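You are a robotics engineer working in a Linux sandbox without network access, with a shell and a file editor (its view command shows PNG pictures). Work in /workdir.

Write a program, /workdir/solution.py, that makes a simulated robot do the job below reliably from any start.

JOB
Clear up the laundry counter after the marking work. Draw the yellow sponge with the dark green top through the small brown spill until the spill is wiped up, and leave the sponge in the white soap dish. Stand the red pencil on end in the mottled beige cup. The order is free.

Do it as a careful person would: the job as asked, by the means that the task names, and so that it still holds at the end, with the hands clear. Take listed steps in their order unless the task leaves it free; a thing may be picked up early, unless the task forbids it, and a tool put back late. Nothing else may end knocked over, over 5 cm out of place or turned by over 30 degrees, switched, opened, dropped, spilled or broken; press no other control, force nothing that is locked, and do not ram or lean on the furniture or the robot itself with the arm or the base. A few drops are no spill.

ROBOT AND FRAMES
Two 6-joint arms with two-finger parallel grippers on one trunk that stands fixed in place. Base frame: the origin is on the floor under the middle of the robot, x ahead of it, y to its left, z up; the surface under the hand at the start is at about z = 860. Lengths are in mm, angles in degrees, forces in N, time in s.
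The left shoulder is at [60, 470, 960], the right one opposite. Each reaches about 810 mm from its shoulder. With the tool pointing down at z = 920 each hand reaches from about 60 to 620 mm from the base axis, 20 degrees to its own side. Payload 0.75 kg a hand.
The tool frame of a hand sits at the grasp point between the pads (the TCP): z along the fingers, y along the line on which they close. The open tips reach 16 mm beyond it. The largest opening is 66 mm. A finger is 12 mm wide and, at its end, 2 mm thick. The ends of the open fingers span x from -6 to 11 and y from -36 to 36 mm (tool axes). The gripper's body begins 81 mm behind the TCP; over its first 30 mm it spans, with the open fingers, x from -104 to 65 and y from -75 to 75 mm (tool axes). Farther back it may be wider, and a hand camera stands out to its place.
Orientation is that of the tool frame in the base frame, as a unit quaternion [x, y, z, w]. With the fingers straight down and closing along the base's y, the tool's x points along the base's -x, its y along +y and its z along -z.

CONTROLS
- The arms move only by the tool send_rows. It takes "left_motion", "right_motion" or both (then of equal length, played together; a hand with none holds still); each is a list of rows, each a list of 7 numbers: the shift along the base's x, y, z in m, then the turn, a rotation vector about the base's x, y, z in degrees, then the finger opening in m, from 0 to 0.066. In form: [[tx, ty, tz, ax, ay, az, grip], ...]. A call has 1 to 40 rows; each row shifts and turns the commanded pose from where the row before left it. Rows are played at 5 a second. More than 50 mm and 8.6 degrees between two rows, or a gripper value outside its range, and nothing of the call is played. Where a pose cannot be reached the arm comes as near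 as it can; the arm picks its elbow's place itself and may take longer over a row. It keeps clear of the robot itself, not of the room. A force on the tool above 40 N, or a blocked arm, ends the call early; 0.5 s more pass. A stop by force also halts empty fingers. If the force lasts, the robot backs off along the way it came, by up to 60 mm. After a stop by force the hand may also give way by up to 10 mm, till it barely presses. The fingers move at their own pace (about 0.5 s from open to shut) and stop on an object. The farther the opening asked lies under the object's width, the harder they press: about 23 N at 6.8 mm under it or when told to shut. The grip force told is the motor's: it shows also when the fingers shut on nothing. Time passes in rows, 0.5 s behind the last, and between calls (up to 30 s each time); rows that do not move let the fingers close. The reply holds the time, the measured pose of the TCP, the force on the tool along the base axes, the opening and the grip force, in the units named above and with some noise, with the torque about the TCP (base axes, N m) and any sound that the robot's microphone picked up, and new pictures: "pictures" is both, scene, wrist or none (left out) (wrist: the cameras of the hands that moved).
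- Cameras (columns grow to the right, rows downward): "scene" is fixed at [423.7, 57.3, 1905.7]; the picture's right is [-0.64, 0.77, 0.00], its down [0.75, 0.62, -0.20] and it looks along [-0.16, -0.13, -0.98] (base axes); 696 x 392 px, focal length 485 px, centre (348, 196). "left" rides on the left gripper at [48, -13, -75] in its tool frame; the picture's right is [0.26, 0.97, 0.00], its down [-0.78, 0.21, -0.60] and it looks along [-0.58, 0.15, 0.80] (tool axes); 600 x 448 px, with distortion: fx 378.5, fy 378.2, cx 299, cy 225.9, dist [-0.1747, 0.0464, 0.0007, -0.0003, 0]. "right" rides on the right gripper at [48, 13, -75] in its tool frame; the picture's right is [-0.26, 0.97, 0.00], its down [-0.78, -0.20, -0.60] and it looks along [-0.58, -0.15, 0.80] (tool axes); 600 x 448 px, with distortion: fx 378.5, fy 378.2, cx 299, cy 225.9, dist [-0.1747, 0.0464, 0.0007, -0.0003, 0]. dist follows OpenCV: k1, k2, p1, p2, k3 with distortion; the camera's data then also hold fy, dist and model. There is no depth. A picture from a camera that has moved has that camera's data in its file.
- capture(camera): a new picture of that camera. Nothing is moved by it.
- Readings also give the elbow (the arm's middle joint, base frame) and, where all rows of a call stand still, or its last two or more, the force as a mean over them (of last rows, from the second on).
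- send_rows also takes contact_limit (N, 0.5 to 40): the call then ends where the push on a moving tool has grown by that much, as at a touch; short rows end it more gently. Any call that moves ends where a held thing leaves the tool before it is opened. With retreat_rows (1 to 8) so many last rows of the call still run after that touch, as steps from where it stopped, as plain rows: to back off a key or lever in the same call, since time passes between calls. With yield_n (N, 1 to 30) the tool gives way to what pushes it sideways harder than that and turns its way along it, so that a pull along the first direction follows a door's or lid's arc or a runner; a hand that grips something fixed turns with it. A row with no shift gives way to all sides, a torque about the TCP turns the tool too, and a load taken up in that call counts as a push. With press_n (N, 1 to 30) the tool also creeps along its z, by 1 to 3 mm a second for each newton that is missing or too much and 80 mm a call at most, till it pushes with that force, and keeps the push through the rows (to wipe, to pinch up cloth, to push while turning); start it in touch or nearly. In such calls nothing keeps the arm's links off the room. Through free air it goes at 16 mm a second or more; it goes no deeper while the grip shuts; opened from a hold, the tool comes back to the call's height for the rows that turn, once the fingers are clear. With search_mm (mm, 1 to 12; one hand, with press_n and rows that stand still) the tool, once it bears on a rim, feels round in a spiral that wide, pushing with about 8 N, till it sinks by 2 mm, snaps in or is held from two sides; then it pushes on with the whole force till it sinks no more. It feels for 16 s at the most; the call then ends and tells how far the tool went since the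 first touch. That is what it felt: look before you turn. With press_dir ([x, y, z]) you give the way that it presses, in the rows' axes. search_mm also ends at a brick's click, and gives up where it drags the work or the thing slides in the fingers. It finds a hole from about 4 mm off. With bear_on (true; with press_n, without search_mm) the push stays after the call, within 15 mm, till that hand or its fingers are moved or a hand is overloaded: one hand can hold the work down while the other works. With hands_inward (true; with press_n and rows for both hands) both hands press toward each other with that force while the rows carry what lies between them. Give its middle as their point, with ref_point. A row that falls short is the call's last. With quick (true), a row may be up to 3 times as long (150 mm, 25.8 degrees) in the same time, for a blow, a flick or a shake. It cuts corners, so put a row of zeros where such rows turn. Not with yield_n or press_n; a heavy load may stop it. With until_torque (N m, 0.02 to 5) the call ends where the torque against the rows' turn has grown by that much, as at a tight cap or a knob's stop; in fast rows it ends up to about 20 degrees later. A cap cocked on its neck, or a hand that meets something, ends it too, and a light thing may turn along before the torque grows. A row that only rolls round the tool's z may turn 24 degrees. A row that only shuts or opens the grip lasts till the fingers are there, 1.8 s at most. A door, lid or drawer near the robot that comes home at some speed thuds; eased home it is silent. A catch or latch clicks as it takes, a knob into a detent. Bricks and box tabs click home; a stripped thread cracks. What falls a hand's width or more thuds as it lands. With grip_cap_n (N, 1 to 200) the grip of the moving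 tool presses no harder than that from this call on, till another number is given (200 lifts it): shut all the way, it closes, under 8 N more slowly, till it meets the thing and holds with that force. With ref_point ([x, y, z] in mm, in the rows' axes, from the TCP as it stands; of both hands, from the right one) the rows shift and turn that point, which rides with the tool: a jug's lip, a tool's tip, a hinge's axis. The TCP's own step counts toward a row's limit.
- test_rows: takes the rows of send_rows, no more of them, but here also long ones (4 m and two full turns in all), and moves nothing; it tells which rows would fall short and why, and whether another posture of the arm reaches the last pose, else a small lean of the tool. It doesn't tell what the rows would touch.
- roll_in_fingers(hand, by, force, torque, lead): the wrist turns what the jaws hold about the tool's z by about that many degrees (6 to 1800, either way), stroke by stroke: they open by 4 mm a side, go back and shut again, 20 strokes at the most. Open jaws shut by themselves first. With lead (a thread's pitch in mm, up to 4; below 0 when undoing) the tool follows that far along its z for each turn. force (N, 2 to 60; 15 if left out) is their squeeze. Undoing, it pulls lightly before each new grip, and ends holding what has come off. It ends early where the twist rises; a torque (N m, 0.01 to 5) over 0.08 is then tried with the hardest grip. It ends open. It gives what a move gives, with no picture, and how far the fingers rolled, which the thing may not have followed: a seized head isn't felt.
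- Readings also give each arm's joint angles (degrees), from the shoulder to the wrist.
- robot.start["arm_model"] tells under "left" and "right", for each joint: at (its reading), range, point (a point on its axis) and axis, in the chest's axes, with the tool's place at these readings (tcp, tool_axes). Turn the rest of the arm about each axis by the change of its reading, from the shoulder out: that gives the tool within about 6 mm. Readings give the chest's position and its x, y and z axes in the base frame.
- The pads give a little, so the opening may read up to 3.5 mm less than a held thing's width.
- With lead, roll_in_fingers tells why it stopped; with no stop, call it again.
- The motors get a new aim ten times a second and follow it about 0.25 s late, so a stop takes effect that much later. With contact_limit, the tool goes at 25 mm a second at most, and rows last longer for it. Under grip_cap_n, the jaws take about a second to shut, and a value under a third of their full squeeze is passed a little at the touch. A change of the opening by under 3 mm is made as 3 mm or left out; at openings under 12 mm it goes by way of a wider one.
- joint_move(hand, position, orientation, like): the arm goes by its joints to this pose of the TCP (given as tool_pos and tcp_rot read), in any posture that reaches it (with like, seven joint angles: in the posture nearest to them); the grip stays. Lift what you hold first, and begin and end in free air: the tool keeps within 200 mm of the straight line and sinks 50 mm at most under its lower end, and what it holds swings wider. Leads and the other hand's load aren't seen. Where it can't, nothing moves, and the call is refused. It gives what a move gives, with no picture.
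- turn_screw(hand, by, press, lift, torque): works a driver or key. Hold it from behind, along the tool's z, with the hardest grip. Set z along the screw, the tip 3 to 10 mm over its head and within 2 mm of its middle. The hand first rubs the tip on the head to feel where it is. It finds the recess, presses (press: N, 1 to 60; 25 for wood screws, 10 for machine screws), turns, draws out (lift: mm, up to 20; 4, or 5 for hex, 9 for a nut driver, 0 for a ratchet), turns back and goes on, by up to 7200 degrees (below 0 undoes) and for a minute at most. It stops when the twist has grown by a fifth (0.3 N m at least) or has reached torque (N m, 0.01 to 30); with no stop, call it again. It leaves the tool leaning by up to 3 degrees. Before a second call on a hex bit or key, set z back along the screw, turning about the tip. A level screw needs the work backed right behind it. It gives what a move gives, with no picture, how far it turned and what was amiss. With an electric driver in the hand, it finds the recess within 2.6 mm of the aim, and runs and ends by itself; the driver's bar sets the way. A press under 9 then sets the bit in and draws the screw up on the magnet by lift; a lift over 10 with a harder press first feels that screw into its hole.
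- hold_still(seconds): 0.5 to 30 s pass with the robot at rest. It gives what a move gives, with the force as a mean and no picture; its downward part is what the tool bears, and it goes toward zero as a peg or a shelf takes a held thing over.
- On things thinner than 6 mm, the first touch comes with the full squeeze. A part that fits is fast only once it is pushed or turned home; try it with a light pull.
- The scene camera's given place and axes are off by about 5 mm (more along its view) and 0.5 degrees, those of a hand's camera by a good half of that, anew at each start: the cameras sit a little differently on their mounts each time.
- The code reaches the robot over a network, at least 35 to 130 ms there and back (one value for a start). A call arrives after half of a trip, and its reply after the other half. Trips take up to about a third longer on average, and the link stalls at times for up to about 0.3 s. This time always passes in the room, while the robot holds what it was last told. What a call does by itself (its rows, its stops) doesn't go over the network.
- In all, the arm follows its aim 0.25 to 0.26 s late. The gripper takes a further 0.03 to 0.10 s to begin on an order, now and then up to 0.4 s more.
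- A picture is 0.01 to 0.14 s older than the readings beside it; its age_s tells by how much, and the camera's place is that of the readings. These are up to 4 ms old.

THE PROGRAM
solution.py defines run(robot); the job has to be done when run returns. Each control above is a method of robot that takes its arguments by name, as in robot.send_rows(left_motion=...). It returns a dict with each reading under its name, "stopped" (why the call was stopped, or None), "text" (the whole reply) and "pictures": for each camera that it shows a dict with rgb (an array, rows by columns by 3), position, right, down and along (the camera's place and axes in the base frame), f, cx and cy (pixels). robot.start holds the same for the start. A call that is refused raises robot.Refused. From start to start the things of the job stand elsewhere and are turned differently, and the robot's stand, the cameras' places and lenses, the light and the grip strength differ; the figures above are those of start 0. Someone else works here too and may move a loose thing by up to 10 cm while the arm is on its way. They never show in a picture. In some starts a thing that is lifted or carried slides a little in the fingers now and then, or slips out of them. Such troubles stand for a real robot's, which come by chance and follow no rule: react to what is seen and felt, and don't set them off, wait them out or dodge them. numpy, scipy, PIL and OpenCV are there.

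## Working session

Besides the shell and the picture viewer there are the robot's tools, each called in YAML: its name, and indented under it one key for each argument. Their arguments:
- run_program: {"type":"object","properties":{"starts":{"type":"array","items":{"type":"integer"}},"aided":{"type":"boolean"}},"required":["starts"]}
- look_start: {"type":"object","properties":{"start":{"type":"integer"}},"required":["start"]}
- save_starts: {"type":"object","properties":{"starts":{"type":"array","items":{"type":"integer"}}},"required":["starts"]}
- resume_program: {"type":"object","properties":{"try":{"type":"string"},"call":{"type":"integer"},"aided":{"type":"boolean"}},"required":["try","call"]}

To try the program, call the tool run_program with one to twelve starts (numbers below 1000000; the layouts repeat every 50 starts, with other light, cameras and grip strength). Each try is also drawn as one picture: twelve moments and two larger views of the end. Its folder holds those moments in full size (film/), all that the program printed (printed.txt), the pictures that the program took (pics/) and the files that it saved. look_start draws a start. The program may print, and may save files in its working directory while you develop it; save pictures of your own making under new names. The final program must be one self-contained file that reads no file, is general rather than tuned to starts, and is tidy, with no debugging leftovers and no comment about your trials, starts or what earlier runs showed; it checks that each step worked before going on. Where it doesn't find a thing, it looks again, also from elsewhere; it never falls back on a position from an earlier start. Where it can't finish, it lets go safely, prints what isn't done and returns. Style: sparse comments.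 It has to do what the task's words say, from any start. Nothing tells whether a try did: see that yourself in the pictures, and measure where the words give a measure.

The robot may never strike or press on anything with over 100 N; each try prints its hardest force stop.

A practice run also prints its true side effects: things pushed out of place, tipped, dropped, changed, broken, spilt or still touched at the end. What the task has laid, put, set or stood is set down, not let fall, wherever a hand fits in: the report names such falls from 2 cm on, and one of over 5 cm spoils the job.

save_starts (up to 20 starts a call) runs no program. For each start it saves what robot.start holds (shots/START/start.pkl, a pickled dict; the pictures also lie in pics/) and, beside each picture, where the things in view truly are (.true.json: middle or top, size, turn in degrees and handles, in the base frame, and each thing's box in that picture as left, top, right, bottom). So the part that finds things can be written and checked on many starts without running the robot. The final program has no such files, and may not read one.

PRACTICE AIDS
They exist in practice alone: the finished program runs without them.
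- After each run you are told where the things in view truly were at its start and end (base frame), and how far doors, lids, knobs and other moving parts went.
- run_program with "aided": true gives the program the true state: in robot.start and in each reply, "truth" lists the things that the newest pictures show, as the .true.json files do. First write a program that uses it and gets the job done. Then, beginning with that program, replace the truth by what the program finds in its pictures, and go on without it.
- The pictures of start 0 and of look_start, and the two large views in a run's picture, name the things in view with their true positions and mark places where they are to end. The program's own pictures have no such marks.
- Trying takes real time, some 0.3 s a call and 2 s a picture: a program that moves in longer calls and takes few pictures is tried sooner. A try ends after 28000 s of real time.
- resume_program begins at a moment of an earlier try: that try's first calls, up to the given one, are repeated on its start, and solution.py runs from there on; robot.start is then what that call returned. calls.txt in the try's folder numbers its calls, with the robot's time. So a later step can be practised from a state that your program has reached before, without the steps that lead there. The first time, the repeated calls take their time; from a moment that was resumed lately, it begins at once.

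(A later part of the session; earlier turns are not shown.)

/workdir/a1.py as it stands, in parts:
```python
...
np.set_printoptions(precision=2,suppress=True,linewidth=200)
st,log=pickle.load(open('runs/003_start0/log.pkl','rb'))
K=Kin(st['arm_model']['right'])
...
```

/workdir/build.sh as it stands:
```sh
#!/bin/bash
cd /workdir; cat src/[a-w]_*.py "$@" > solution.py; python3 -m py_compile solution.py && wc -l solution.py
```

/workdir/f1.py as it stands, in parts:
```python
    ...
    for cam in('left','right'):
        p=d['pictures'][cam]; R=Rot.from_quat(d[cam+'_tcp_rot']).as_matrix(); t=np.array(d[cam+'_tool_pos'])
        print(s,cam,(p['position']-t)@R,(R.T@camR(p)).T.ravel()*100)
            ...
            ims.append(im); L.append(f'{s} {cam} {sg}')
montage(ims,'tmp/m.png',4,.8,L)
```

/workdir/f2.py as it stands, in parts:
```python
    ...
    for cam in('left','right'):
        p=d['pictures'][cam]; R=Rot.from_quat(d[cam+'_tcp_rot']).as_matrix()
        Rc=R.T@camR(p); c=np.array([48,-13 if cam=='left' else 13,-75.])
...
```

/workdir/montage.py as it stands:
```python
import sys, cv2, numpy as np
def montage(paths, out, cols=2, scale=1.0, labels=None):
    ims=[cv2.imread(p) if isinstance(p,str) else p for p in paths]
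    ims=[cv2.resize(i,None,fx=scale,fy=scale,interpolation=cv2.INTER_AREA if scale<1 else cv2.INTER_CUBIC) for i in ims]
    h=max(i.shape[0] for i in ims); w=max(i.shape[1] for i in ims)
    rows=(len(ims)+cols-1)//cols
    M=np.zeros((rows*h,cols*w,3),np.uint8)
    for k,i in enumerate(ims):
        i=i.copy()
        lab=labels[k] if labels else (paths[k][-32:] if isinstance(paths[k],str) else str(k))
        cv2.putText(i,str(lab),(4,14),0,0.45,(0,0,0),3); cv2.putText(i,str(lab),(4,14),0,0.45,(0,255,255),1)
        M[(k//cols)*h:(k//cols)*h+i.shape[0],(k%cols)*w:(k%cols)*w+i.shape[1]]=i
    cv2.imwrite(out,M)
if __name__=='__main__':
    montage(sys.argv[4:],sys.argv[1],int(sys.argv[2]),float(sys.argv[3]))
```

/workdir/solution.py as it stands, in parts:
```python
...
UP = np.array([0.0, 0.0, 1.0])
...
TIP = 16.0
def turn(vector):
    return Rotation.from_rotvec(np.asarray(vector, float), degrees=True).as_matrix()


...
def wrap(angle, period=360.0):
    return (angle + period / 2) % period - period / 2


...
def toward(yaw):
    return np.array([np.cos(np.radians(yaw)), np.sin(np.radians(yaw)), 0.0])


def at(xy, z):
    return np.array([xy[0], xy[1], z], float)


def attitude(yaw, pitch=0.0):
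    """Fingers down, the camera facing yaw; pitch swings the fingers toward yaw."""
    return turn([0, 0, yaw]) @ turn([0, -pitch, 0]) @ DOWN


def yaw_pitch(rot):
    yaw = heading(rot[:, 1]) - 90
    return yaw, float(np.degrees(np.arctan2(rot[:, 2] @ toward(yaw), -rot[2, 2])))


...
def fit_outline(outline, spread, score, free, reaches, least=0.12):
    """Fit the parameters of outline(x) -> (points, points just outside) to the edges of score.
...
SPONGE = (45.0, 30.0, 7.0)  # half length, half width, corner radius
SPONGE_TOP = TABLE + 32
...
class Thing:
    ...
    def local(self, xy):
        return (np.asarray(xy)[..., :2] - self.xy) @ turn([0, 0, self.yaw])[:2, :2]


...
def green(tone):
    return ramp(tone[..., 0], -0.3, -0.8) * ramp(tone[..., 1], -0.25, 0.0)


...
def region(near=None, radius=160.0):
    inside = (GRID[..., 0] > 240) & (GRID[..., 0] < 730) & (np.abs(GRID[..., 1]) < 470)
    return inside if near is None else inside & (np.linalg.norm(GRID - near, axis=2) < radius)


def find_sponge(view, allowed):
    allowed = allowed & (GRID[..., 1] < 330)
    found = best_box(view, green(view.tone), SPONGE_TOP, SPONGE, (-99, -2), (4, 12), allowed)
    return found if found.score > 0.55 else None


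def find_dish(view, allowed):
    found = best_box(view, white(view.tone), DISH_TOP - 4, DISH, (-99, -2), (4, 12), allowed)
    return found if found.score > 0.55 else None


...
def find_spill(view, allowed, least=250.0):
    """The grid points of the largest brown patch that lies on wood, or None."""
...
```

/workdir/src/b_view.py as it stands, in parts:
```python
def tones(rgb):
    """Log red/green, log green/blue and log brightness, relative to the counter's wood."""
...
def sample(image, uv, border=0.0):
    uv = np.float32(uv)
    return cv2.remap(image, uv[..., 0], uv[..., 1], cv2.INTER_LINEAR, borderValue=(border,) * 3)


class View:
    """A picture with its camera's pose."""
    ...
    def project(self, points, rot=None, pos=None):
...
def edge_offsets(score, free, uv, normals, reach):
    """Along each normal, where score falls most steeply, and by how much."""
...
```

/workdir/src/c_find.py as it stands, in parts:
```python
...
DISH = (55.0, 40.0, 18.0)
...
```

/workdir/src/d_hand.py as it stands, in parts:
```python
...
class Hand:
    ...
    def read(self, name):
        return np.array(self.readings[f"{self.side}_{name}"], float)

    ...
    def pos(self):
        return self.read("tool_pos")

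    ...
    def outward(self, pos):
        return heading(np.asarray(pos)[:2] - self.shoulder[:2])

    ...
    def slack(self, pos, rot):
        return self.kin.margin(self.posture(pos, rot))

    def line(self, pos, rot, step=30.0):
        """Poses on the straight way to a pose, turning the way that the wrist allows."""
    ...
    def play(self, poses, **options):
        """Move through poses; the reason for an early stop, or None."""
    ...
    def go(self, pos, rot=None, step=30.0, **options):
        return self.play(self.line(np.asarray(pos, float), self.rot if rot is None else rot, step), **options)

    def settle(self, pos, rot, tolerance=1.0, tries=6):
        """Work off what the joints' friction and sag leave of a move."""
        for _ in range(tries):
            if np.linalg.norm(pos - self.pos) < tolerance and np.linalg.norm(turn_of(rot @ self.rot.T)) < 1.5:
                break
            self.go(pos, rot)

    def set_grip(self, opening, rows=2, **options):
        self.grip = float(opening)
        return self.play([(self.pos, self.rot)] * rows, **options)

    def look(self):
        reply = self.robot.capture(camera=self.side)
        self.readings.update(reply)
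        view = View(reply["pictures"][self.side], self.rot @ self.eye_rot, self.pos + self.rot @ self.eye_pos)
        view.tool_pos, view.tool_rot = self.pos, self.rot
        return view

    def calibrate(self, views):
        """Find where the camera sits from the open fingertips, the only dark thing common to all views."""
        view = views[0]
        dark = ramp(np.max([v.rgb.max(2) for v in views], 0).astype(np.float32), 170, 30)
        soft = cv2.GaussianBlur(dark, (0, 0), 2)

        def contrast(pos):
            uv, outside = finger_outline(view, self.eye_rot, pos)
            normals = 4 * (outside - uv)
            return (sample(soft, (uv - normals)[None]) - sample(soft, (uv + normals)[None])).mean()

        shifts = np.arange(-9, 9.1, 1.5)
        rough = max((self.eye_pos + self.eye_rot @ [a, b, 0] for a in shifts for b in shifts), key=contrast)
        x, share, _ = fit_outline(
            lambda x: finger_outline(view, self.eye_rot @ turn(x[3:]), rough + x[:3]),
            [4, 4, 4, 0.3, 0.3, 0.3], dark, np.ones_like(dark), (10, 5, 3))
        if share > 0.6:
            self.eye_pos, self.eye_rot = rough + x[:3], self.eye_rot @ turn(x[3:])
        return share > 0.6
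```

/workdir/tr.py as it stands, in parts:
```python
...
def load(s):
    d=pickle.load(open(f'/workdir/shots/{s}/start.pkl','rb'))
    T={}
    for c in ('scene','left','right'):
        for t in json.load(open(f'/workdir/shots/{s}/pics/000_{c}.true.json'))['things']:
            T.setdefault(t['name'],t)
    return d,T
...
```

run_program:
  starts: [3]

```text
start 3: the program ran to its end; ended at 34 s after 25 calls; force stops 0; side effects: bath sponge was laid on the spill, not wiped over it; picture: runs/004_start3/film.png
truly, at the start (base frame, mm): sponge middle [391.0, -100.0, 876.0]; soap dish middle [529.0, -221.0, 868.0], turned -105.0 degrees; eye pencil middle [490.0, 125.0, 864.0], turned -97.0 degrees; brush cup middle [394.0, 211.0, 905.0], turned 16.0 degrees; ultrasonic cleaner start button middle [521.0, 320.0, 909.0], slid to -0.0 (shut 0.0, open 4.0); ultrasonic cleaner lid middle [608.0, 360.0, 984.0], turned to -0.0 degrees (shut 0.0, open 105.0)
truly, at the end (base frame, mm): sponge middle [391.0, -100.0, 876.0]; soap dish middle [529.0, -221.0, 868.0], turned -105.0 degrees; eye pencil middle [490.0, 125.0, 864.0], turned -97.0 degrees; brush cup middle [394.0, 211.0, 905.0], turned 16.0 degrees; ultrasonic cleaner start button middle [521.0, 320.0, 909.0], slid to -0.0 (shut 0.0, open 4.0); ultrasonic cleaner lid middle [608.0, 360.0, 984.0], turned to -0.0 degrees (shut 0.0, open 105.0); ultrasonic cleaner middle [592.0, 360.0, 920.0], turned -90.0 degrees; battery charger middle [650.0, 100.0, 875.0], turned -90.0 degrees; battery charger spring contact middle [689.0, 131.0, 886.0], slid to -0.0 (shut 0.0, open 4.0); battery charger spring contact middle [689.0, 110.0, 886.0], slid to -0.0 (shut 0.0, open 4.0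); battery charger spring contact middle [689.0, 89.0, 886.0], slid to -0.0 (shut 0.0, open 4.0); battery charger spring contact middle [689.0, 68.0, 886.0], slid to -0.0 (shut 0.0, open 4.0); green wiping cloth middle [412.0, -422.0, 863.0], its own corners [[313.0, -318.0, 863.0], [307.0, -516.0, 863.0], [506.0, -522.0, 864.0], [512.0, -325.0, 865.0]], 100% lying open
truly, parts that move: ultrasonic cleaner start button slides from 0 (shut) to 4 (open) mm: -0 at the start, -0 to -0 on the way, -0 at the end; ultrasonic cleaner lid turns from 0 (shut) to 105 (open) degrees: -0 at the start, -0 to -0 on the way, -0 at the end; battery charger spring contact slides from 0 (shut) to 4 (open) mm: -0 at the start, -0 to -0 on the way, -0 at the end; hand vacuum power button slides from 0 (shut) to 2 (open) mm: -0 at the start, -0 to -0 on the way, -0 at the end
None
None
True [ 45.0253448  -11.8596633  -68.31177849]
True [ 50.02289389  12.75966557 -73.5495668 ]
None
None
[ 376.9 -170.3 1208.5] [ 24.5  -0.8  76.8  46.   80.2 -63.6] [ 24.45469499  -0.77901272  76.86327941  45.99858047  80.23505081
 -63.60971622]
None
[ 380.2  170.5 1089.6] [4.310e+01 1.690e+01 6.160e+01 1.000e-01 1.014e+02 4.310e+01] [ 43.05082739  16.90100732  61.6493775    0.11301329 101.39960973
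  43.02671939]
None
[ 380.3  170.6 1089.4] [4.300e+01 1.690e+01 6.160e+01 1.000e-01 1.014e+02 4.310e+01] [4.30705116e+01 1.69575350e+01 6.16040107e+01 2.76042222e-02
 1.01466680e+02 4.30295488e+01]
None
[ 381.   171.  1087.1] [ 42.8  17.7  61.    0.4 102.3 -47. ] [ 42.78918371  17.67826665  60.97937831   0.39468973 102.30164596
 -47.01474314]
None
[ 381.8  171.  1087.3] [ 42.9  17.7  60.9   0.  102.2 -47.2] [ 4.28726059e+01  1.77231826e+01  6.08706692e+01  4.74015828e-02
  1.02238330e+02 -4.71643999e+01]
None
[ 378.3  170.6 1092.7] [ 4.330e+01  1.890e+01  5.800e+01 -1.000e-01  1.056e+02  1.328e+02] [ 4.32873377e+01  1.88867022e+01  5.80868795e+01 -5.92666693e-02
  1.05509150e+02  1.32740775e+02]
None
[ 381.   168.4 1078.8] [  43.6   18.8   60.9   -0.9  102.5 -135.8] [  43.61231333   18.80443114   60.92003004   -0.90535868  102.49097015
 -135.69703611]
['stopped', 'text', 'taken', 'pictures']
```

```bash
cd /workdir; cat > lib.py <<'E'
import glob,pickle,json,sys
exec(''.join(open(f).read() for f in sorted(glob.glob('/workdir/src/[a-w]_*.py'))))
from montage import montage
np.set_printoptions(precision=1,suppress=True,linewidth=200)
def loadpic(path):
    d=json.load(open(path.replace('.png','.json'))); d['rgb']=cv2.imread(path)[...,::-1].copy(); return d
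E
cat > g1.py <<'E'
from lib import *
st,log=pickle.load(open('runs/003_start0/log.pkl','rb'))
for tag,h,rows,r in log[:9]+log[-8:]:
    if h in r['pictures']:
        v=View(r['pictures'][h]); R=Rotation.from_quat(r[h+'_tcp_rot']).as_matrix(); print((v.pos-r[h+'_tool_pos'])@R, (R.T@v.rot).T.ravel()*1000)
st,out=pickle.load(open('runs/004_start3/log.pkl','rb'))
ims=[]
for k,(rgb,cr,cp,p,R) in enumerate(out):
    v=View(dict(st['pictures']['right'],rgb=rgb),cr,cp)
    ax=0 if k in(0,1,5) else 1
    A,Z=np.meshgrid(np.arange(-200,200,.8),np.arange(-260,40,.8))
    P=np.zeros(A.shape+(3,)); P[...,ax]=A; P[...,2]=Z
    im=sample(rgb,v.project(P@R.T+p)); im=(255*(im/255.)**.55).astype(np.uint8)[...,::-1].copy()
    for a in range(-200,200,50):
        cv2.line(im,(int((a+200)/.8),0),(int((a+200)/.8),400),(0,255,0) if a else (0,0,255),1); cv2.putText(im,str(a),(int((a+200)/.8)+2,370),0,.4,(0,0,255))
    for z in range(-250,40,50):
        cv2.line(im,(0,int((z+260)/.8)),(500,int((z+260)/.8)),(0,255,0) if z else (0,0,255),1); cv2.putText(im,str(z),(470,int((z+260)/.8)),0,.4,(0,0,255))
    ims.append(im); print((cp-p)@R)
montage(ims,'tmp/m.png',3,1.2,['x open','x 20','y open','y 20','y','x'])
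E
python3 g1.py
```

```text
[ 47.8  12.4 -75.4] [-255.8  966.7   -1.8 -775.9 -206.5 -596.1 -576.6 -151.1  802.9]
[ 47.9  12.5 -75.4] [-256.5  966.5   -1.5 -775.3 -206.7 -596.9 -577.2 -152.   802.3]
[ 47.8  12.1 -75.4] [-256.3  966.6   -3.3 -775.5 -207.6 -596.3 -577.  -150.3  802.8]
[ 47.6  12.2 -75.4] [-256.5  966.5   -1.5 -775.3 -206.7 -596.8 -577.1 -151.9  802.4]
[ 48.   12.3 -75.5] [-257.1  966.4   -2.3 -775.5 -207.7 -596.2 -576.6 -151.5  802.8]
[ 48.   12.4 -75.7] [-257.4  966.3   -1.1 -775.6 -207.3 -596.2 -576.4 -152.6  802.8]
[ 47.7  12.8 -75.3] [-257.   966.4   -2.5 -775.2 -207.7 -596.5 -577.  -151.4  802.6]
[ 47.7  12.3 -75.5] [-258.1  966.1   -2.4 -775.1 -208.6 -596.4 -576.7 -152.1  802.7]
[ 47.5  12.3 -75.8] [-256.2  966.6   -2.4 -776.8 -207.4 -594.6 -575.3 -150.5  804. ]
[ 47.8  12.4 -75.6] [-256.8  966.5   -1.1 -774.9 -206.6 -597.3 -577.5 -152.5  802. ]
[ 48.   12.4 -75.5] [-256.5  966.5   -2.  -774.6 -206.8 -597.7 -578.1 -151.8  801.8]
[ 48.   12.4 -75.6] [-256.8  966.5   -2.1 -775.4 -207.3 -596.4 -576.9 -151.5  802.7]
[  16.5 -429.5 -125.1]
[  16.4 -429.5 -126.1]
[-429.1  -19.7 -130.5]
[-428.8  -18.6 -131.6]
[ 425.7   13.5 -135.3]
[ -24.8  421.6 -151.4]
```

View /workdir/tmp/m.png

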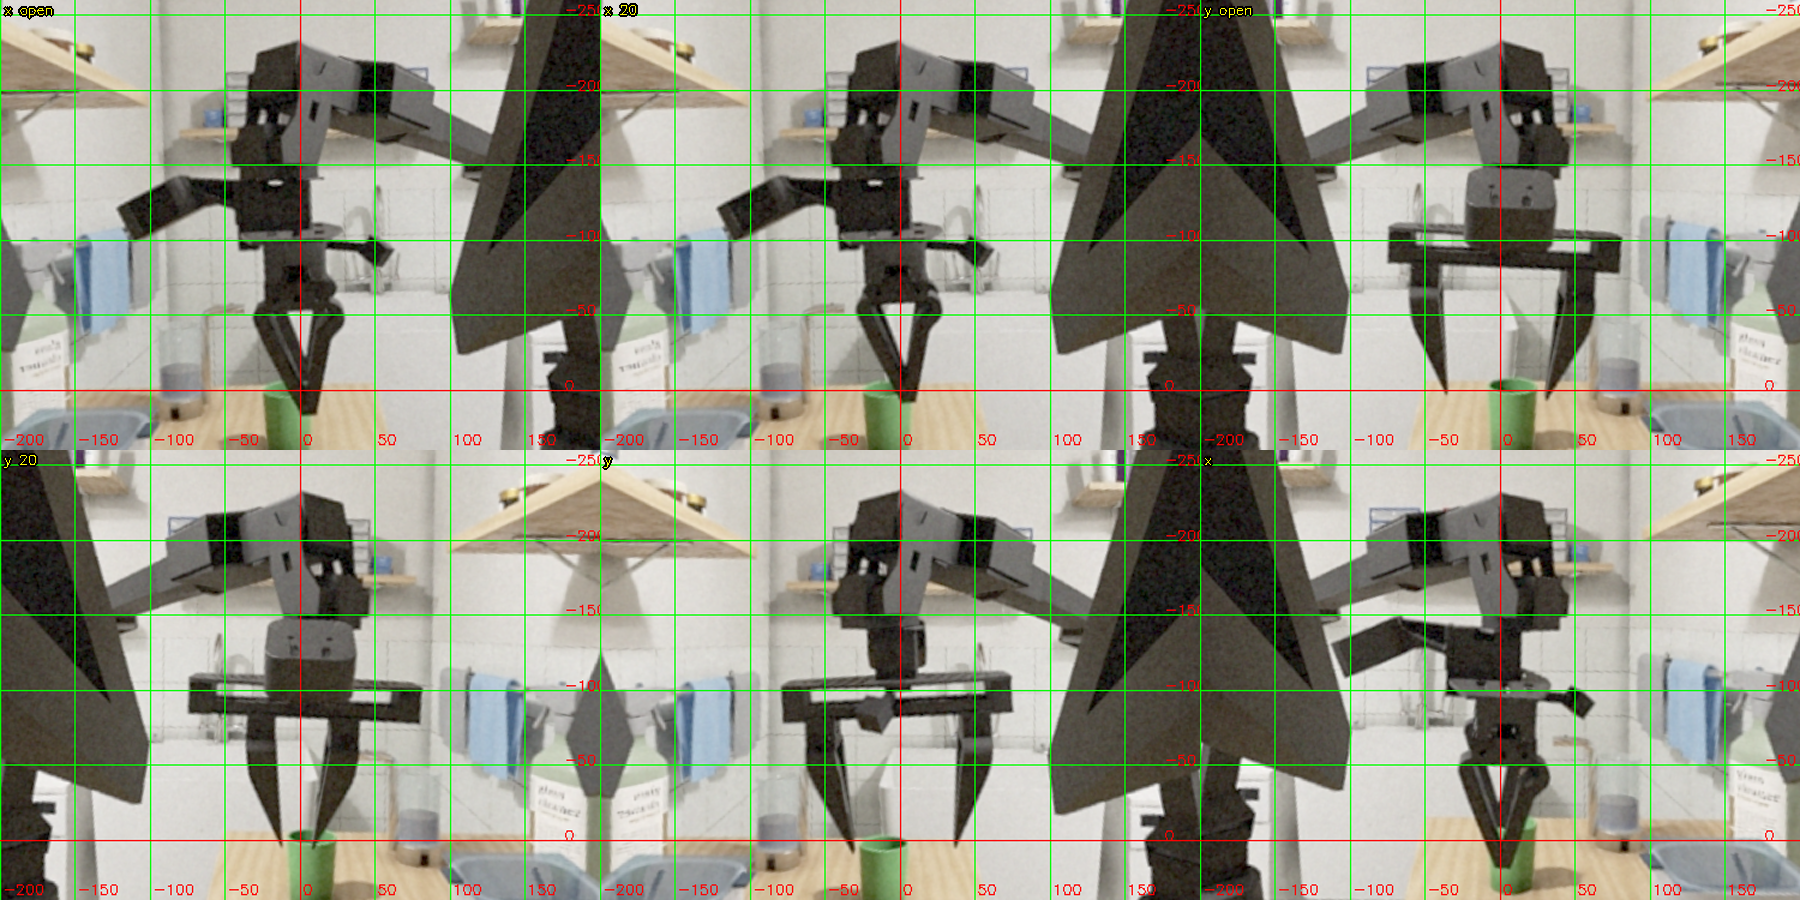

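```bash
cd /workdir
python3 - <<'E'
import re
p='/workdir/src/d_hand.py'; s=open(p).read()
a=s.index('    def look(self):'); b=s.index('    def calibrate(')
s=s[:a]+'''    def look(self):
        self.play([(self.pos, self.rot)], pictures="wrist")
        view = View(self.readings["pictures"][self.side], self.rot @ self.eye_rot, self.pos + self.rot @ self.eye_pos)
        view.tool_pos, view.tool_rot = self.pos, self.rot
        view.free = self.past_fingers(view)
        return view

    def past_fingers(self, view):
        free = np.full(view.rgb.shape[:2], 255, np.uint8)
        blade = [(8.1, 0, TIP), (-1.6, 0, TIP), (8.1, 2.4, TIP), (19, 24, -36), (19, 0, -36), (-21, 0, -36)]
        root = [(x, y, z) for x in (-28, 28) for y in (0, 27) for z in (-38, -50)]
        for side in (1, -1):
            for corners in (np.array(blade), np.array(root)):
                points = np.vstack([corners * k + corner * (1 - k) for corner in corners for k in (0.25, 0.5, 1)])
                uv = view.project((points + [0, self.width / 2, 0]) * [1, side, 1], self.eye_rot, self.eye_pos)
                cv2.fillConvexPoly(free, cv2.convexHull(np.int32(uv)), 0)
        return np.float32(cv2.erode(free, np.ones((9, 9))) > 0)

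'''+s[b:]
open(p,'w').write(s)
E
cat > src/e_fit.py <<'E'


def box_rim(shape, spacing=3.0):
    """Points round a rounded rectangle, and their outward normals."""
    points, normals = [], []
    inner = np.array(shape[:2]) - shape[2]
    for k, corner in enumerate(([1, 1], [-1, 1], [-1, -1], [1, -1])):
        for angle in np.arange(90 * k + 15, 90 * k + 90, 30):
            normals.append(toward(angle)[:2])
            points.append(inner * corner + shape[2] * normals[-1])
        normal, along = toward(90 * k + 90)[:2], toward(90 * k + 180)[:2]
        for step in np.arange(spacing / 2, 2 * inner[k % 2], spacing):
            normals.append(normal)
            points.append(inner * corner + shape[2] * normal + step * along)
    return np.array(points), np.array(normals)


class Sighting(Thing):
    """A thing as fitted in a hand's picture, with the hand's own tilt and height error there."""

    def __init__(self, xy, yaw, score, tilt, lift):
        super().__init__(xy, yaw, score)
        self.tilt, self.lift = tilt, lift


def fit_box(view, score, guess, shape, top, skirt, taper=0.0, prior=None):
    """Fit a level box whose colour reaches skirt below its top; the hand's pose is corrected with it."""
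    points, normals = box_rim(shape)
    tilt, lift = (np.zeros(3), 0.0) if prior is None else (prior.tilt, prior.lift)

    def camera(x):
        fix = turn(tilt + [x[3], x[4], 0])
        return fix @ view.rot, view.tool_pos + fix @ (view.pos - view.tool_pos) + UP * (lift + x[5])

    placed = Thing(guess.xy, guess.yaw)
    facing = ((placed.local(view.pos) - points) * normals).sum(1) > taper / skirt * (top - view.pos[2])
    facing = ((placed.local(view.pos) - points) * normals).sum(1) > taper / skirt * (view.pos[2] - top)
    z = np.where(facing, top - skirt, top)
    points = points - normals * (taper * facing)[:, None]

    def outline(x):
        spin = turn([0, 0, guess.yaw + x[2]])[:2, :2]
        return [view.project(np.c_[guess.xy + x[:2] + (points + out * normals) @ spin.T, z], *camera(x))
                for out in (0.0, 0.5)]

    x, share, count = fit_outline(outline, [30, 30, 10, 3, 3, 6], np.float32(score), view.free, (30, 20, 12, 6, 3))
    view.dbg = outline(x)[0]
    if share < 0.6 or count < 25:
        return None
    return Sighting(guess.xy + x[:2], guess.yaw + x[2], share, tilt + [x[3], x[4], 0], lift + x[5])


def fit_sponge(view, guess, prior=None):
    return fit_box(view, green(view.tone), guess, SPONGE, SPONGE_TOP, 7.0, prior=prior)
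E
cat > exp/common.py <<'E'


import pickle
LOG=[]
def show(tag,h): print(tag,'t',h.readings['clock'],h.pos.round(1),np.round(yaw_pitch(h.rot),1),'F',h.read('ft_force'),'w',h.width,h.read('gripper_force'),flush=True)
def keep(tag,v):
    LOG.append((tag,{k:x for k,x in v.__dict__.items() if k not in('tone',)}))
def setup(robot):
    rd=dict(robot.start); L=Hand(robot,'left',rd); R=Hand(robot,'right',rd)
    for h,s in((L,1),(R,-1)):
        vs=[View(robot.start['pictures'][h.side])]
        h.go([300,s*330,1130],attitude(-s*20,0)); vs.append(h.look())
        h.go([230,s*470,1130],attitude(-s*20,0)); vs.append(h.look())
        print(h.calibrate(vs),h.eye_pos.round(1))
    return L,R
def scene(robot): return View(robot.capture(camera='scene')['pictures']['scene'])
def truth(rd,name): return [t for t in rd.get('truth',[]) if t['name']==name]
E
cat > exp/e3.py <<'E'


def run(robot):
    np.set_printoptions(precision=1,suppress=True)
    L,R=setup(robot); v=scene(robot)
    sp=find_sponge(v,region()); spill=find_spill(v,region()); dish=find_dish(v,region())
    yaw=R.outward(sp.xy)+wrap(sp.yaw-R.outward(sp.xy),180); th=35
    rot=attitude(yaw,0); R.go(at(sp.xy,1010)-20*toward(yaw),rot)
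    fit=None
    for back,pitch in((120,0),(100,15),(100,35),(70,35),(50,35),(38,35)):
        rot=attitude(yaw,pitch); goal=at(sp.xy,885)
        if fit: rot=turn(-fit.tilt)@rot; goal=goal-UP*fit.lift
        p=goal-back*attitude(yaw,pitch)[:,2]
        R.go(p,rot); R.settle(p,rot); w=R.look(); show(back,R)
        g=sp if fit else find_sponge(w,region(sp.xy))
        f=fit_sponge(w,g,fit); keep('sp',w)
        if f:
            fit=sp=f; yaw=yaw+wrap(f.yaw-yaw,180); print('  fit',f.xy,round(f.yaw,1),round(f.score,2),f.tilt,round(f.lift,1))
    rot=turn(-fit.tilt)@attitude(yaw,th); goal=at(sp.xy,885-fit.lift)
    for back in(30,22,12,0):
        R.go(goal-back*rot[:,2],rot); show(back,R); print('   err',(R.pos-goal)@rot)
    R.settle(goal,rot); keep('in',R.look()); show('in',R)
    for g in(55,48,40):
        R.set_grip(g,3); keep('g',R.look()); show(g,R)
    R.go(goal+40*UP,rot); keep('up',R.look()); show('up',R); print(truth(R.readings,'sponge'))
    c=spill.mean(0); y=R.outward(c); rot=turn(-fit.tilt)@attitude(y,th); side=toward(y+90)
    p=at(c,925)-60*side-8*toward(y); print(R.slack(p+120*side,rot))
    R.go(p,rot); R.settle(p,rot); show('over',R)
    for z in(905,895,891,888,885,882,879):
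        R.go(at(p,z-fit.lift),rot); show(z,R); 
    keep('down',R.look()); print(truth(R.readings,'sponge'))
    z=R.pos[2]
    R.go(at(p,z)+120*side,rot,step=10); show('wiped',R); keep('w',R.look()); print(truth(R.readings,'sponge'))
    R.go(R.pos+40*UP,rot); R.go(at(sp.xy,930),rot); keep('s',scene(robot)); keep('e',R.look()); show('end',R)
    pickle.dump(LOG,open('log.pkl','wb'))
E
cat > v.py <<'E'
from lib import *
run=sys.argv[1]; log=pickle.load(open(glob.glob(f'runs/{run}*/log.pkl')[0],'rb'))
sel=eval(sys.argv[4]) if len(sys.argv)>4 else range(len(log))
ims=[];L=[]
for k in sel:
    tag,d=log[k]; im=d['rgb'][...,::-1].copy()
    cs=cv2.findContours(np.uint8(d['free']<.5),cv2.RETR_LIST,cv2.CHAIN_APPROX_NONE)[0]; cv2.drawContours(im,cs,-1,(255,128,0),1)
    for u in d.get('dbg',[]): cv2.circle(im,tuple(np.int32(u*16)),24,(255,0,255),-1,16,4)
    ims.append(im); L.append(f'{k} {tag}')
montage(ims,'tmp/m.png',int(sys.argv[2]),float(sys.argv[3]),L)
E
./build.sh exp/common.py exp/e3.py
```

```text
601 solution.py
```

run_program:
  starts: [3]
  aided: true

```text
start 3: the program ran to its end; ended at 80 s after 81 calls; force stops 0; side effects: none; picture: runs/005_start3/film.png
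truly, at the start (base frame, mm): sponge middle [391.0, -100.0, 876.0]; soap dish middle [529.0, -221.0, 868.0], turned -105.0 degrees; eye pencil middle [490.0, 125.0, 864.0], turned -97.0 degrees; brush cup middle [394.0, 211.0, 905.0], turned 16.0 degrees; ultrasonic cleaner start button middle [521.0, 320.0, 909.0], slid to -0.0 (shut 0.0, open 4.0); ultrasonic cleaner lid middle [608.0, 360.0, 984.0], turned to -0.0 degrees (shut 0.0, open 105.0)
truly, at the end (base frame, mm): sponge middle [407.0, -64.0, 876.0]; soap dish middle [529.0, -221.0, 868.0], turned -105.0 degrees; eye pencil middle [490.0, 125.0, 864.0], turned -97.0 degrees; brush cup middle [394.0, 211.0, 905.0], turned 16.0 degrees; mixing cup middle [420.0, 600.0, 903.0], turned -90.0 degrees; battery charger middle [650.0, 100.0, 875.0], turned -90.0 degrees; green wiping cloth middle [412.0, -422.0, 863.0], its own corners [[313.0, -318.0, 863.0], [307.0, -516.0, 863.0], [506.0, -522.0, 864.0], [512.0, -325.0, 865.0]], 100% lying open; battery charger spring contact middle [689.0, 68.0, 886.0], slid to -0.0 (shut 0.0, open 4.0); battery charger spring contact middle [689.0, 89.0, 886.0], slid to -0.0 (shut 0.0, open 4.0); battery charger spring contact middle [689.0, 110.0, 886.0], slid to -0.0 (shut 0.0, open 4.0); battery charger spring contact middle [689.0, 131.0, 886.0], slid to -0.0 (shut 0.0, open 4.0); hand vacuum middle [750.0, -209.0, 936.0], turned -90.0 degrees; ultrasonic cleaner start button middle [521.0, 320.0, 909.0], slid to -0.0 (shut 0.0, open 4.0); ultrasonic cleaner lid middle [608.0, 360.0, 984.0], turned to -0.0 degrees (shut 0.0, open 105.0)
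truly, parts that move: ultrasonic cleaner start button slides from 0 (shut) to 4 (open) mm: -0 at the start, -0 to -0 on the way, -0 at the end; ultrasonic cleaner lid turns from 0 (shut) to 105 (open) degrees: -0 at the start, -0 to -0 on the way, -0 at the end; towel warmer door turns from 0 (shut) to 110 (open) degrees: 0 at the start, 0 to 0 on the way, 0 at the end; battery charger spring contact slides from 0 (shut) to 4 (open) mm: -0 at the start, -0 to -0 on the way, -0 at the end; hand vacuum power button slides from 0 (shut) to 2 (open) mm: -0 at the start, -0 to -0 on the way, -0 at the end; cleaning cupboard right door turns from 0 (shut) to 100 (open) degrees: 0 at the start, 0 to 0 on the way, 0 at the end
.2 -0.7  0. ] -9.0
70 t 37.6 [ 420.  -134.7  949.7] [-230.4   35.5] F [-5.1 -4.3 -0.5] w 66.0 0.1
  fit [ 394.7 -104.4] 129.3 0.98 [-0.2 -1.   0. ] -7.1
50 t 42.9 [ 413.3 -125.8  933.2] [-230.6   35.7] F [-16.1  -9.4  -2.3] w 66.0 0.1
  fit [ 394.6 -104.3] 129.2 0.98 [-0.4 -1.1  0. ] -6.2
38 t 45.5 [ 407.5 -121.1  920.8] [-230.8   36.2] F [4.6 1.7 5.8] w 66.0 0.1
  fit [ 394.7 -104. ] 129.3 0.99 [-0.4 -1.5  0. ] -4.9
30 t 46.5 [ 406.1 -119.2  912.6] [-230.8   36.4] F [-15.3  -9.7   0.3] w 66.0 0.1
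   err [  1.9   1.1 -29.5]
22 t 47.2 [ 404.8 -111.9  910.1] [-231.    35.9] F [4.5 1.2 6.4] w 66.0 0.0
   err [ -1.9  -2.5 -23.7]
12 t 48.0 [ 400.8 -110.3  902.2] [-230.6   36.2] F [ 3.2 -0.4  5.5] w 66.0 0.1
   err [ -0.2  -0.5 -15.1]
0 t 48.8 [ 396.5 -104.3  891.5] [-230.9   36.5] F [ 2.2 -1.9  7.9] w 66.0 0.2
   err [ 0.1 -1.2 -2.1]
in t 50.3 [ 394.8 -103.5  889.8] [-230.9   36.4] F [ 1.  -2.5  6.4] w 66.0 0.0
55 t 52.4 [ 393.9 -103.3  889.4] [-230.7   36.4] F [4.1 0.6 6.3] w 53.8 3.6
48 t 54.3 [ 394.6 -103.5  889.5] [-230.9   36.3] F [-5.7 -4.2  0.5] w 48.5 4.8
40 t 56.5 [ 395.2 -102.6  890.7] [-230.9   36.6] F [2.7 1.  2.6] w 38.8 7.3
up t 58.8 [ 394.3 -105.4  916. ] [-230.7   36.1] F [-1.7 -1.2 -7.8] w 40.0 3.6
[{'name': 'sponge', 'centre': [388.0, -95.0, 892.0], 'corners': [[373.0, -42.0, 882.0], [335.0, -92.0, 903.0], [403.0, -148.0, 902.0], [439.0, -97.0, 885.0]], 'top_z': 925.0}]
29.395187415809147
over t 66.2 [525.  -19.5 924.6] [49.3 34.2] F [-0.4 -1.5  0.8] w 40.0 3.5
905 t 67.0 [525.8 -18.8 917.8] [49.2 35.2] F [5.6 5.1 5. ] w 40.0 3.9
895 t 67.8 [523.7 -17.6 906.7] [50.1 34.9] F [1.9 2.5 7.2] w 40.0 3.5
891 t 68.5 [524.8 -19.5 900.2] [49.3 35. ] F [3.2 3.3 8.3] w 40.0 3.2
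888 t 69.3 [524.5 -19.7 895.4] [49.6 34.8] F [-2.6  0.2  8.8] w 40.2 3.6
885 t 70.1 [525.3 -18.7 890. ] [49.6 34.3] F [-16.2 -14.    6.8] w 40.2 3.8
882 t 70.8 [525.8 -18.6 889.6] [49.5 34.4] F [-6.8 -4.7 10.6] w 40.2 3.5
879 t 71.5 [527.7 -18.  888.4] [49.3 35. ] F [ 3.6  4.2 14.2] w 40.2 3.7
[{'name': 'sponge', 'centre': [532.0, -8.0, 881.0], 'corners': [[526.0, 45.0, 886.0], [483.0, -31.0, 886.0], [542.0, -58.0, 877.0], [583.0, 13.0, 881.0]], 'top_z': 911.0}]
wiped t 75.5 [456.1  39.5 887.1] [48.1 34.9] F [  0.  -15.9   9.2] w 40.2 4.5
[{'name': 'sponge', 'centre': [469.0, 43.0, 876.0], 'corners': [[463.0, 96.0, 889.0], [422.0, 17.0, 888.0], [479.0, -9.0, 872.0], [519.0, 67.0, 871.0]], 'top_z': 898.0}]
end t 80.4 [ 394.7 -101.3  927. ] [49.6 33.5] F [10.9 13.6 -2.6] w 39.0 0.1
```

```bash
cd /workdir; head -9 runs/005_start3/printed.txt; python3 v.py 005 4 0.8 "[0,2,4,5,6,7,9,10,11,12,13,14]"
```

```text
True [ 45.  -11.9 -68.3]
True [ 50.   12.8 -73.5]
120 t 22.5 [ 395.8  -96.4 1001. ] [-228.2   -0. ] F [ 2.2  2.8 -3.3] w 66.0 0.1
  fit [ 390.6 -103.4] 129.5 0.99 [ 0.3 -0.7  0. ] -8.4
100 t 25.9 [ 406.5 -124.2  989.5] [-230.7   15.5] F [ 8.4  7.7 -2.7] w 66.0 0.1
  fit [ 389.6 -101.4] 129.4 0.99 [1.2 0.4 0. ] -9.2
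100 t 31.6 [ 426.3 -145.   976.1] [-230.3   33.9] F [-11.2  -5.8  -1.8] w 66.0 0.1
  fit [ 394.  -104.2] 129.5 0.98 [-0.2 -0.7  0. ] -9.0
70 t 37.6 [ 420.  -134.7  949.7] [-230.4   35.5] F [-5.1 -4.3 -0.5] w 66.0 0.1
```

View /workdir/tmp/m.png

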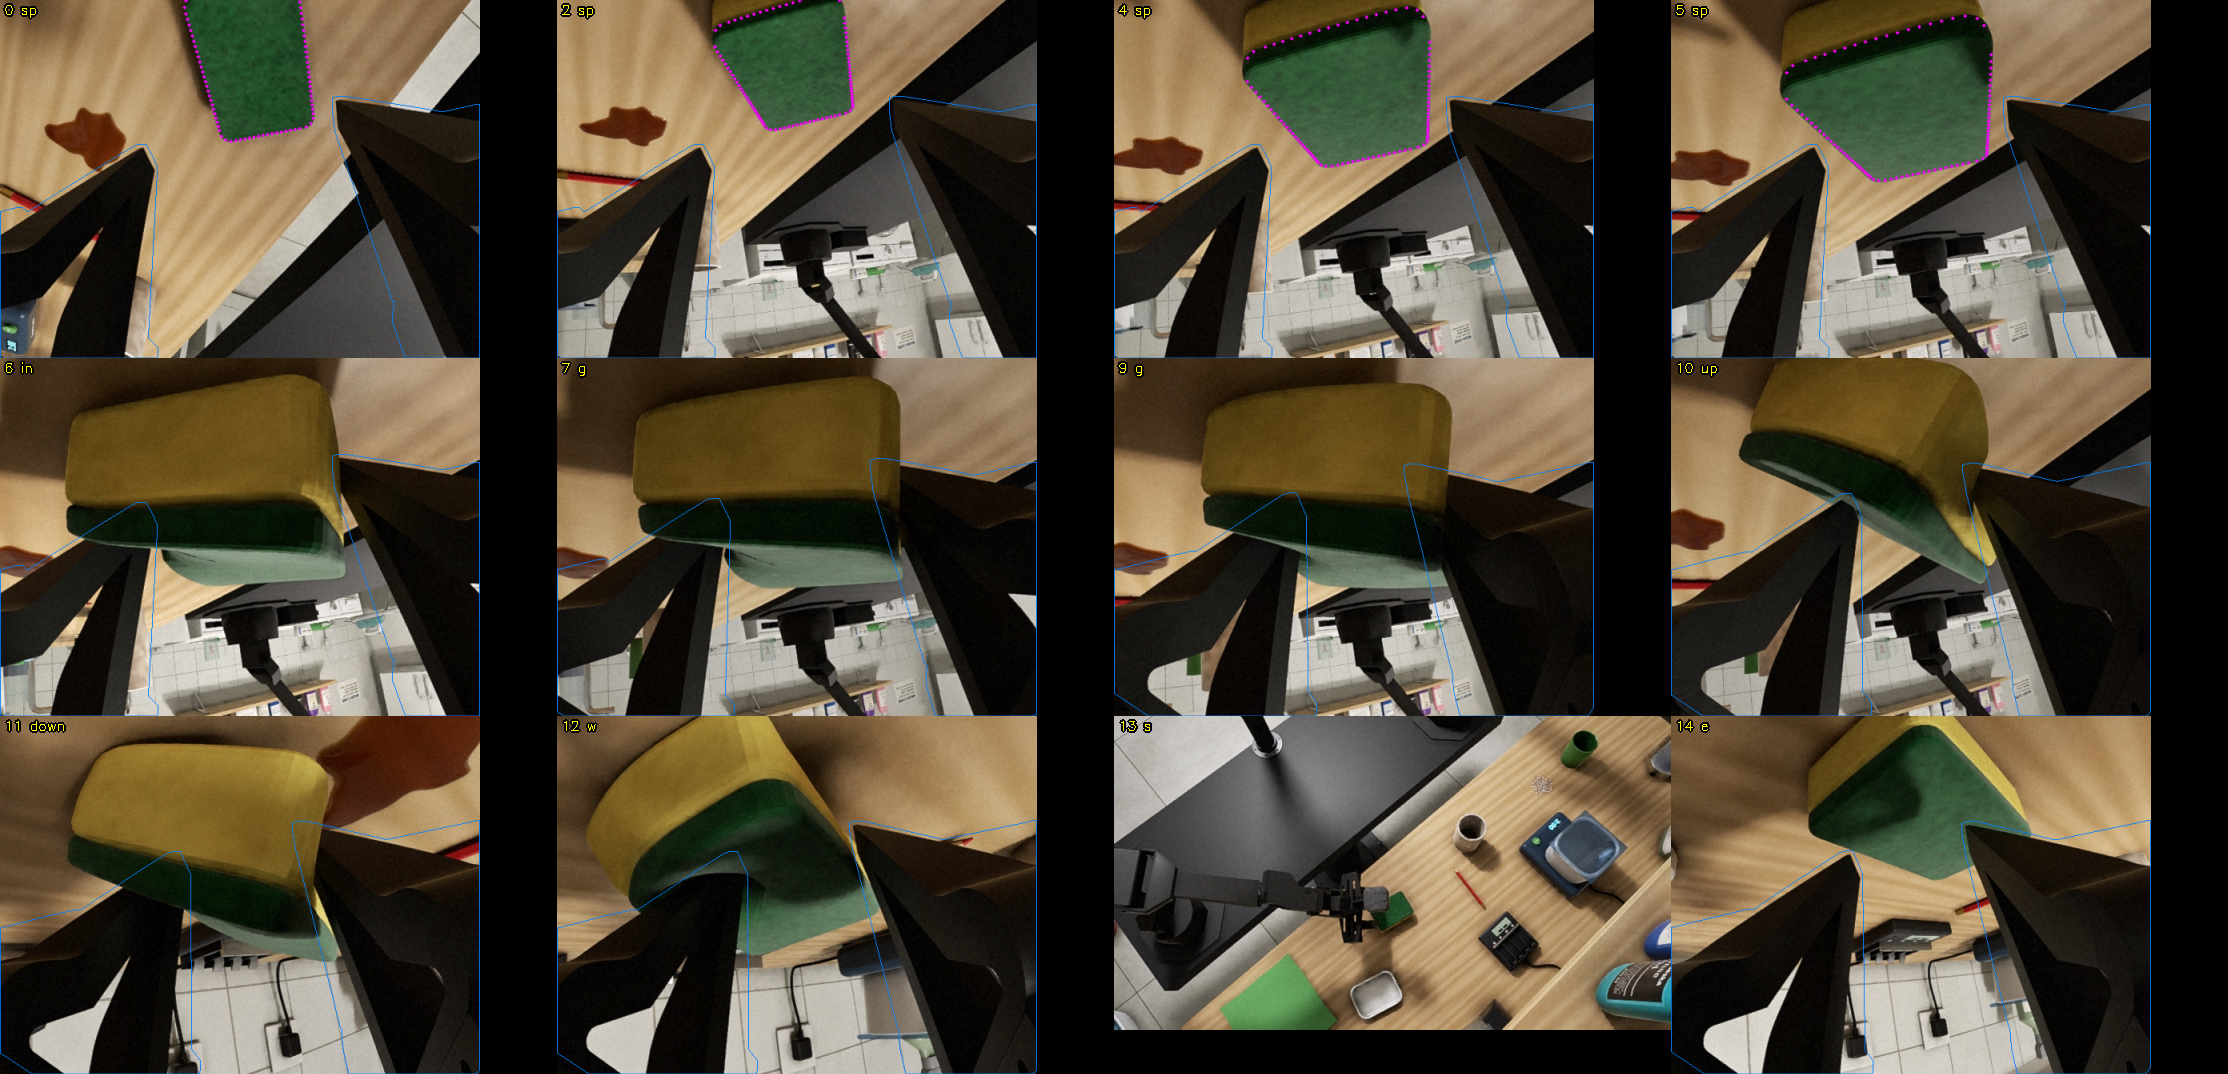

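```bash
cd /workdir; cat >> lib.py <<'E'
def views(run):
    out=[]
    for tag,d in pickle.load(open(glob.glob(f'/workdir/runs/{run}*/log.pkl')[0],'rb')):
        v=View.__new__(View); v.__dict__.update(d); v.tone=tones(v.rgb); v.tag=tag; out.append(v)
    return out
E
cat > b1.py <<'E'
from lib import *
np.set_printoptions(precision=2)
V=views('005')[:6]
# x,y,yaw,tx,ty,tz,lift,hl,hw,r,skirt
def outl(v,z,x):
    shape=(45,30,7); P,N=box_rim(shape)
    P=P+np.sign(P)*0+N*0; inner=np.array([38,23]); core=np.clip(P,-inner,inner); P=core/inner*(z[7:9]-z[9])+N*z[9]
    th=Thing(z[:2],z[2]); facing=((th.local(v.pos)-P)*N).sum(1)>0; Z=np.where(facing,892-z[10],892)
    fix=turn(z[3:6]+x[3:6]); cam=fix@v.rot, v.tool_pos+fix@(v.pos-v.tool_pos)+UP*z[6]+x[:3]
    sp=turn([0,0,z[2]])[:2,:2]
    return [v.project(np.c_[z[:2]+(P+o*N)@sp.T,Z],*cam) for o in(0,.5)]
for sel in ([0,1,2,3,4,5],[2,3,4,5]):
  z=np.r_[394,-104,129.3,0,-1,0,-7,45,30,7,7,np.zeros(6*len(sel))]
  for reach in(25,12,6,3,3):
    D=[]
    for k,i in enumerate(sel):
        v=V[i]; uv,o=outl(v,z,z[11+6*k:17+6*k]); n=(o-uv)/np.linalg.norm(o-uv,axis=1)[:,None]
        off,s=edge_offsets(np.float32(green(v.tone)),v.free,uv,n,reach); D.append((uv+n*off[:,None],n,s>.15))
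    def res(z): return np.concatenate([((outl(V[i],z,z[11+6*k:17+6*k])[0]-D[k][0])*D[k][1]).sum(1)[D[k][2]] for k,i in enumerate(sel)]+[z[11:]/np.tile([.3,.3,.3,.1,.1,.1],len(sel)),[z[5]/2]])
    r=least_squares(res,z,loss='soft_l1'); z=r.x
  print(z[:11],np.sqrt(np.mean(r.fun**2))); print(z[11:].reshape(-1,6))
E
python3 b1.py; python3 v.py 005 2 1.5 "[5,6]"
```

```text
[ 392.02 -103.48  132.25   -0.6    -1.71    2.76   -4.31   44.84   30.82    6.48    8.12] 0.5153966489059357
[[ 0.23  0.35  0.22  0.07 -0.03 -0.01]
 [ 0.79  0.02 -0.03  0.03 -0.02 -0.05]
 [ 0.33  0.12 -0.9  -0.02 -0.03 -0.07]
 [-0.19  0.11 -0.15 -0.    0.03  0.02]
 [-0.45 -0.23 -0.   -0.03  0.06  0.06]
 [-0.76 -0.71  0.61 -0.04  0.    0.06]]
[ 392.5  -100.27  129.17   -1.02   -1.77   -0.24   -1.91   46.53   31.54    6.89    6.63] 0.4670375722293291
[[ 0.14 -0.27 -0.1  -0.    0.03 -0.06]
 [-0.02  0.05  0.04  0.03  0.03 -0.01]
 [ 0.03  0.09 -0.13  0.02 -0.01  0.02]
 [-0.17  0.07  0.23 -0.05 -0.06  0.05]]
```

View /workdir/tmp/m.png

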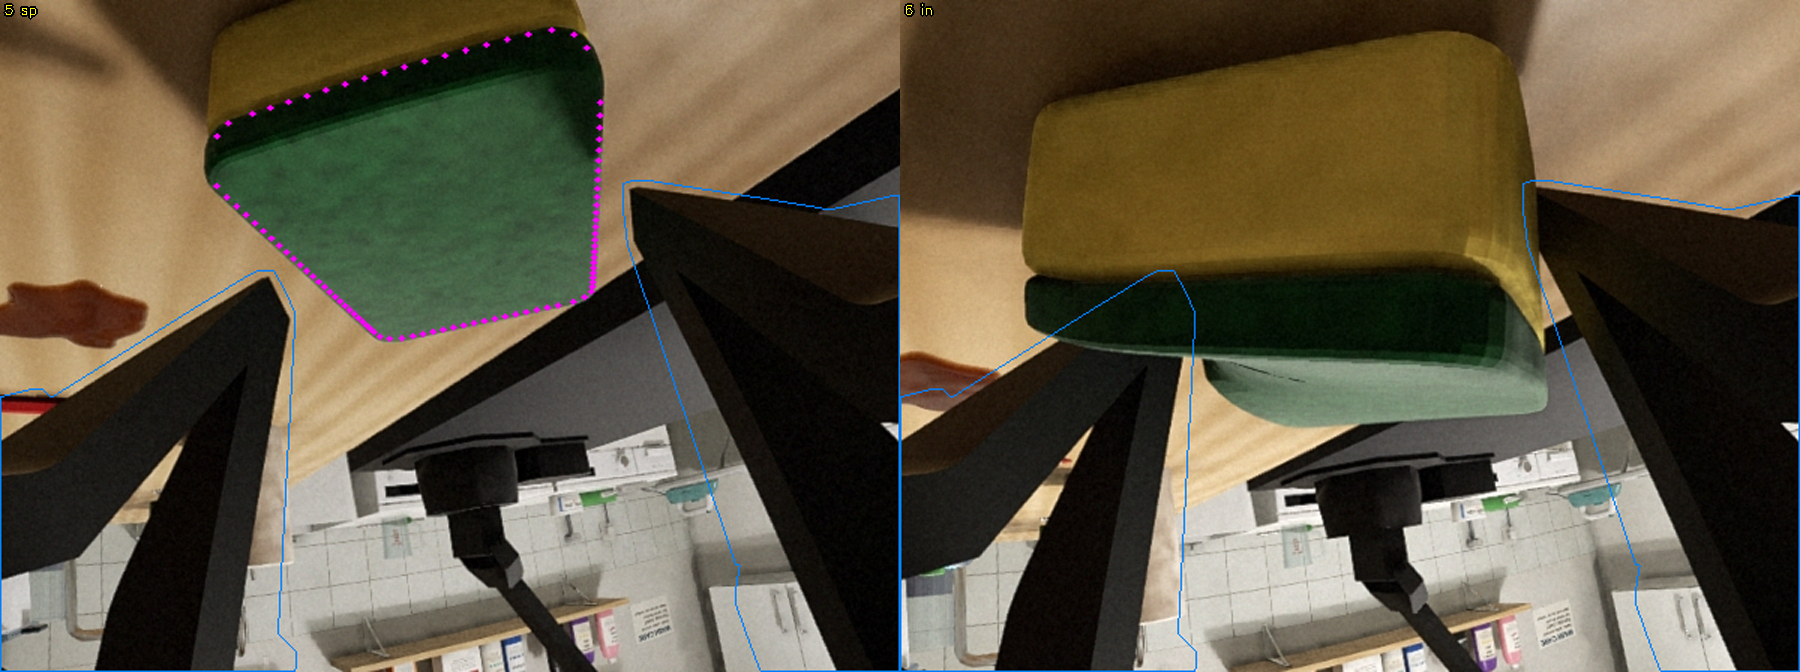

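```bash
cd /workdir; cat > b2.py <<'E'
from lib import *; from tr import *
np.set_printoptions(precision=1)
# mean rectified picture of each thing, in its own frame
acc={}
for s in STARTS:
    d,T=load(s); v=View(d['pictures']['scene'])
    if v.focal[0]<430: continue
    lin=v.rgb.astype(np.float32)
    for name,f,z,score,shape,sk,tp in(('sponge',find_sponge,890,green,(47,32,7),5,0),('dish',find_dish,876,white,DISH,14,5),('cup',find_cup,950,None,None,0,0),('pencil',find_pencil,864.5,None,None,0,0)):
        t=f(v,region())
        if shape:
            v.tool_pos=v.pos
            P,N=box_rim(shape)
            def outline(x):
                sp=turn([0,0,t.yaw+x[2]])[:2,:2]
                return [v.project(np.c_[t.xy+x[:2]+(P+o*N)@sp.T,np.full(len(P),z)]) for o in(0,.5)]
            x,sh,c=fit_outline(outline,[5,5,5],np.float32(score(v.tone)),v.free,(5,4,3)); t=Thing(t.xy+x[:2],t.yaw+x[2])
        if name=='pencil':
            if s in(0,22,25,37): continue
            t.yaw+=wrap(T['eye pencil']['yaw']+90-t.yaw,360)//1*0+ (180 if abs(wrap(T['eye pencil']['yaw']+90-t.yaw))>90 else 0)
        A,B=np.meshgrid(np.arange(-75,75,.25),np.arange(-50,50,.25))
        X=np.dstack([np.dstack([A,B])@turn([0,0,t.yaw])[:2,:2].T+t.xy,np.full(A.shape,z)])
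        acc.setdefault(name,[]).append(sample(lin,v.project(X)))
ims=[]
for k,a in acc.items():
    m=np.mean(a,0); im=np.uint8(m[...,::-1]).copy()
    for x in range(-70,75,10): cv2.line(im,(int((x+75)*4),195),(int((x+75)*4),205),(255,0,0),1)
    for y in range(-50,50,10): cv2.line(im,(295,int((y+50)*4)),(305,int((y+50)*4)),(255,0,0),1)
    ims.append(im)
    if k=='sponge':
        for prof,o in((m[160:240].mean(0)[:,0],75),(m[:,240:360].mean(1)[:,0],50)):
            mid=(prof[len(prof)//2]+prof[[20,-20]].mean())/2; i=np.where(prof<mid)[0]; print(k,i[0]/4-o,i[-1]/4-o)
montage(ims,'tmp/m.png',2,1,list(acc))
E
python3 b2.py
```

```text
sponge -48.25 48.0
sponge -39.25 32.0
```

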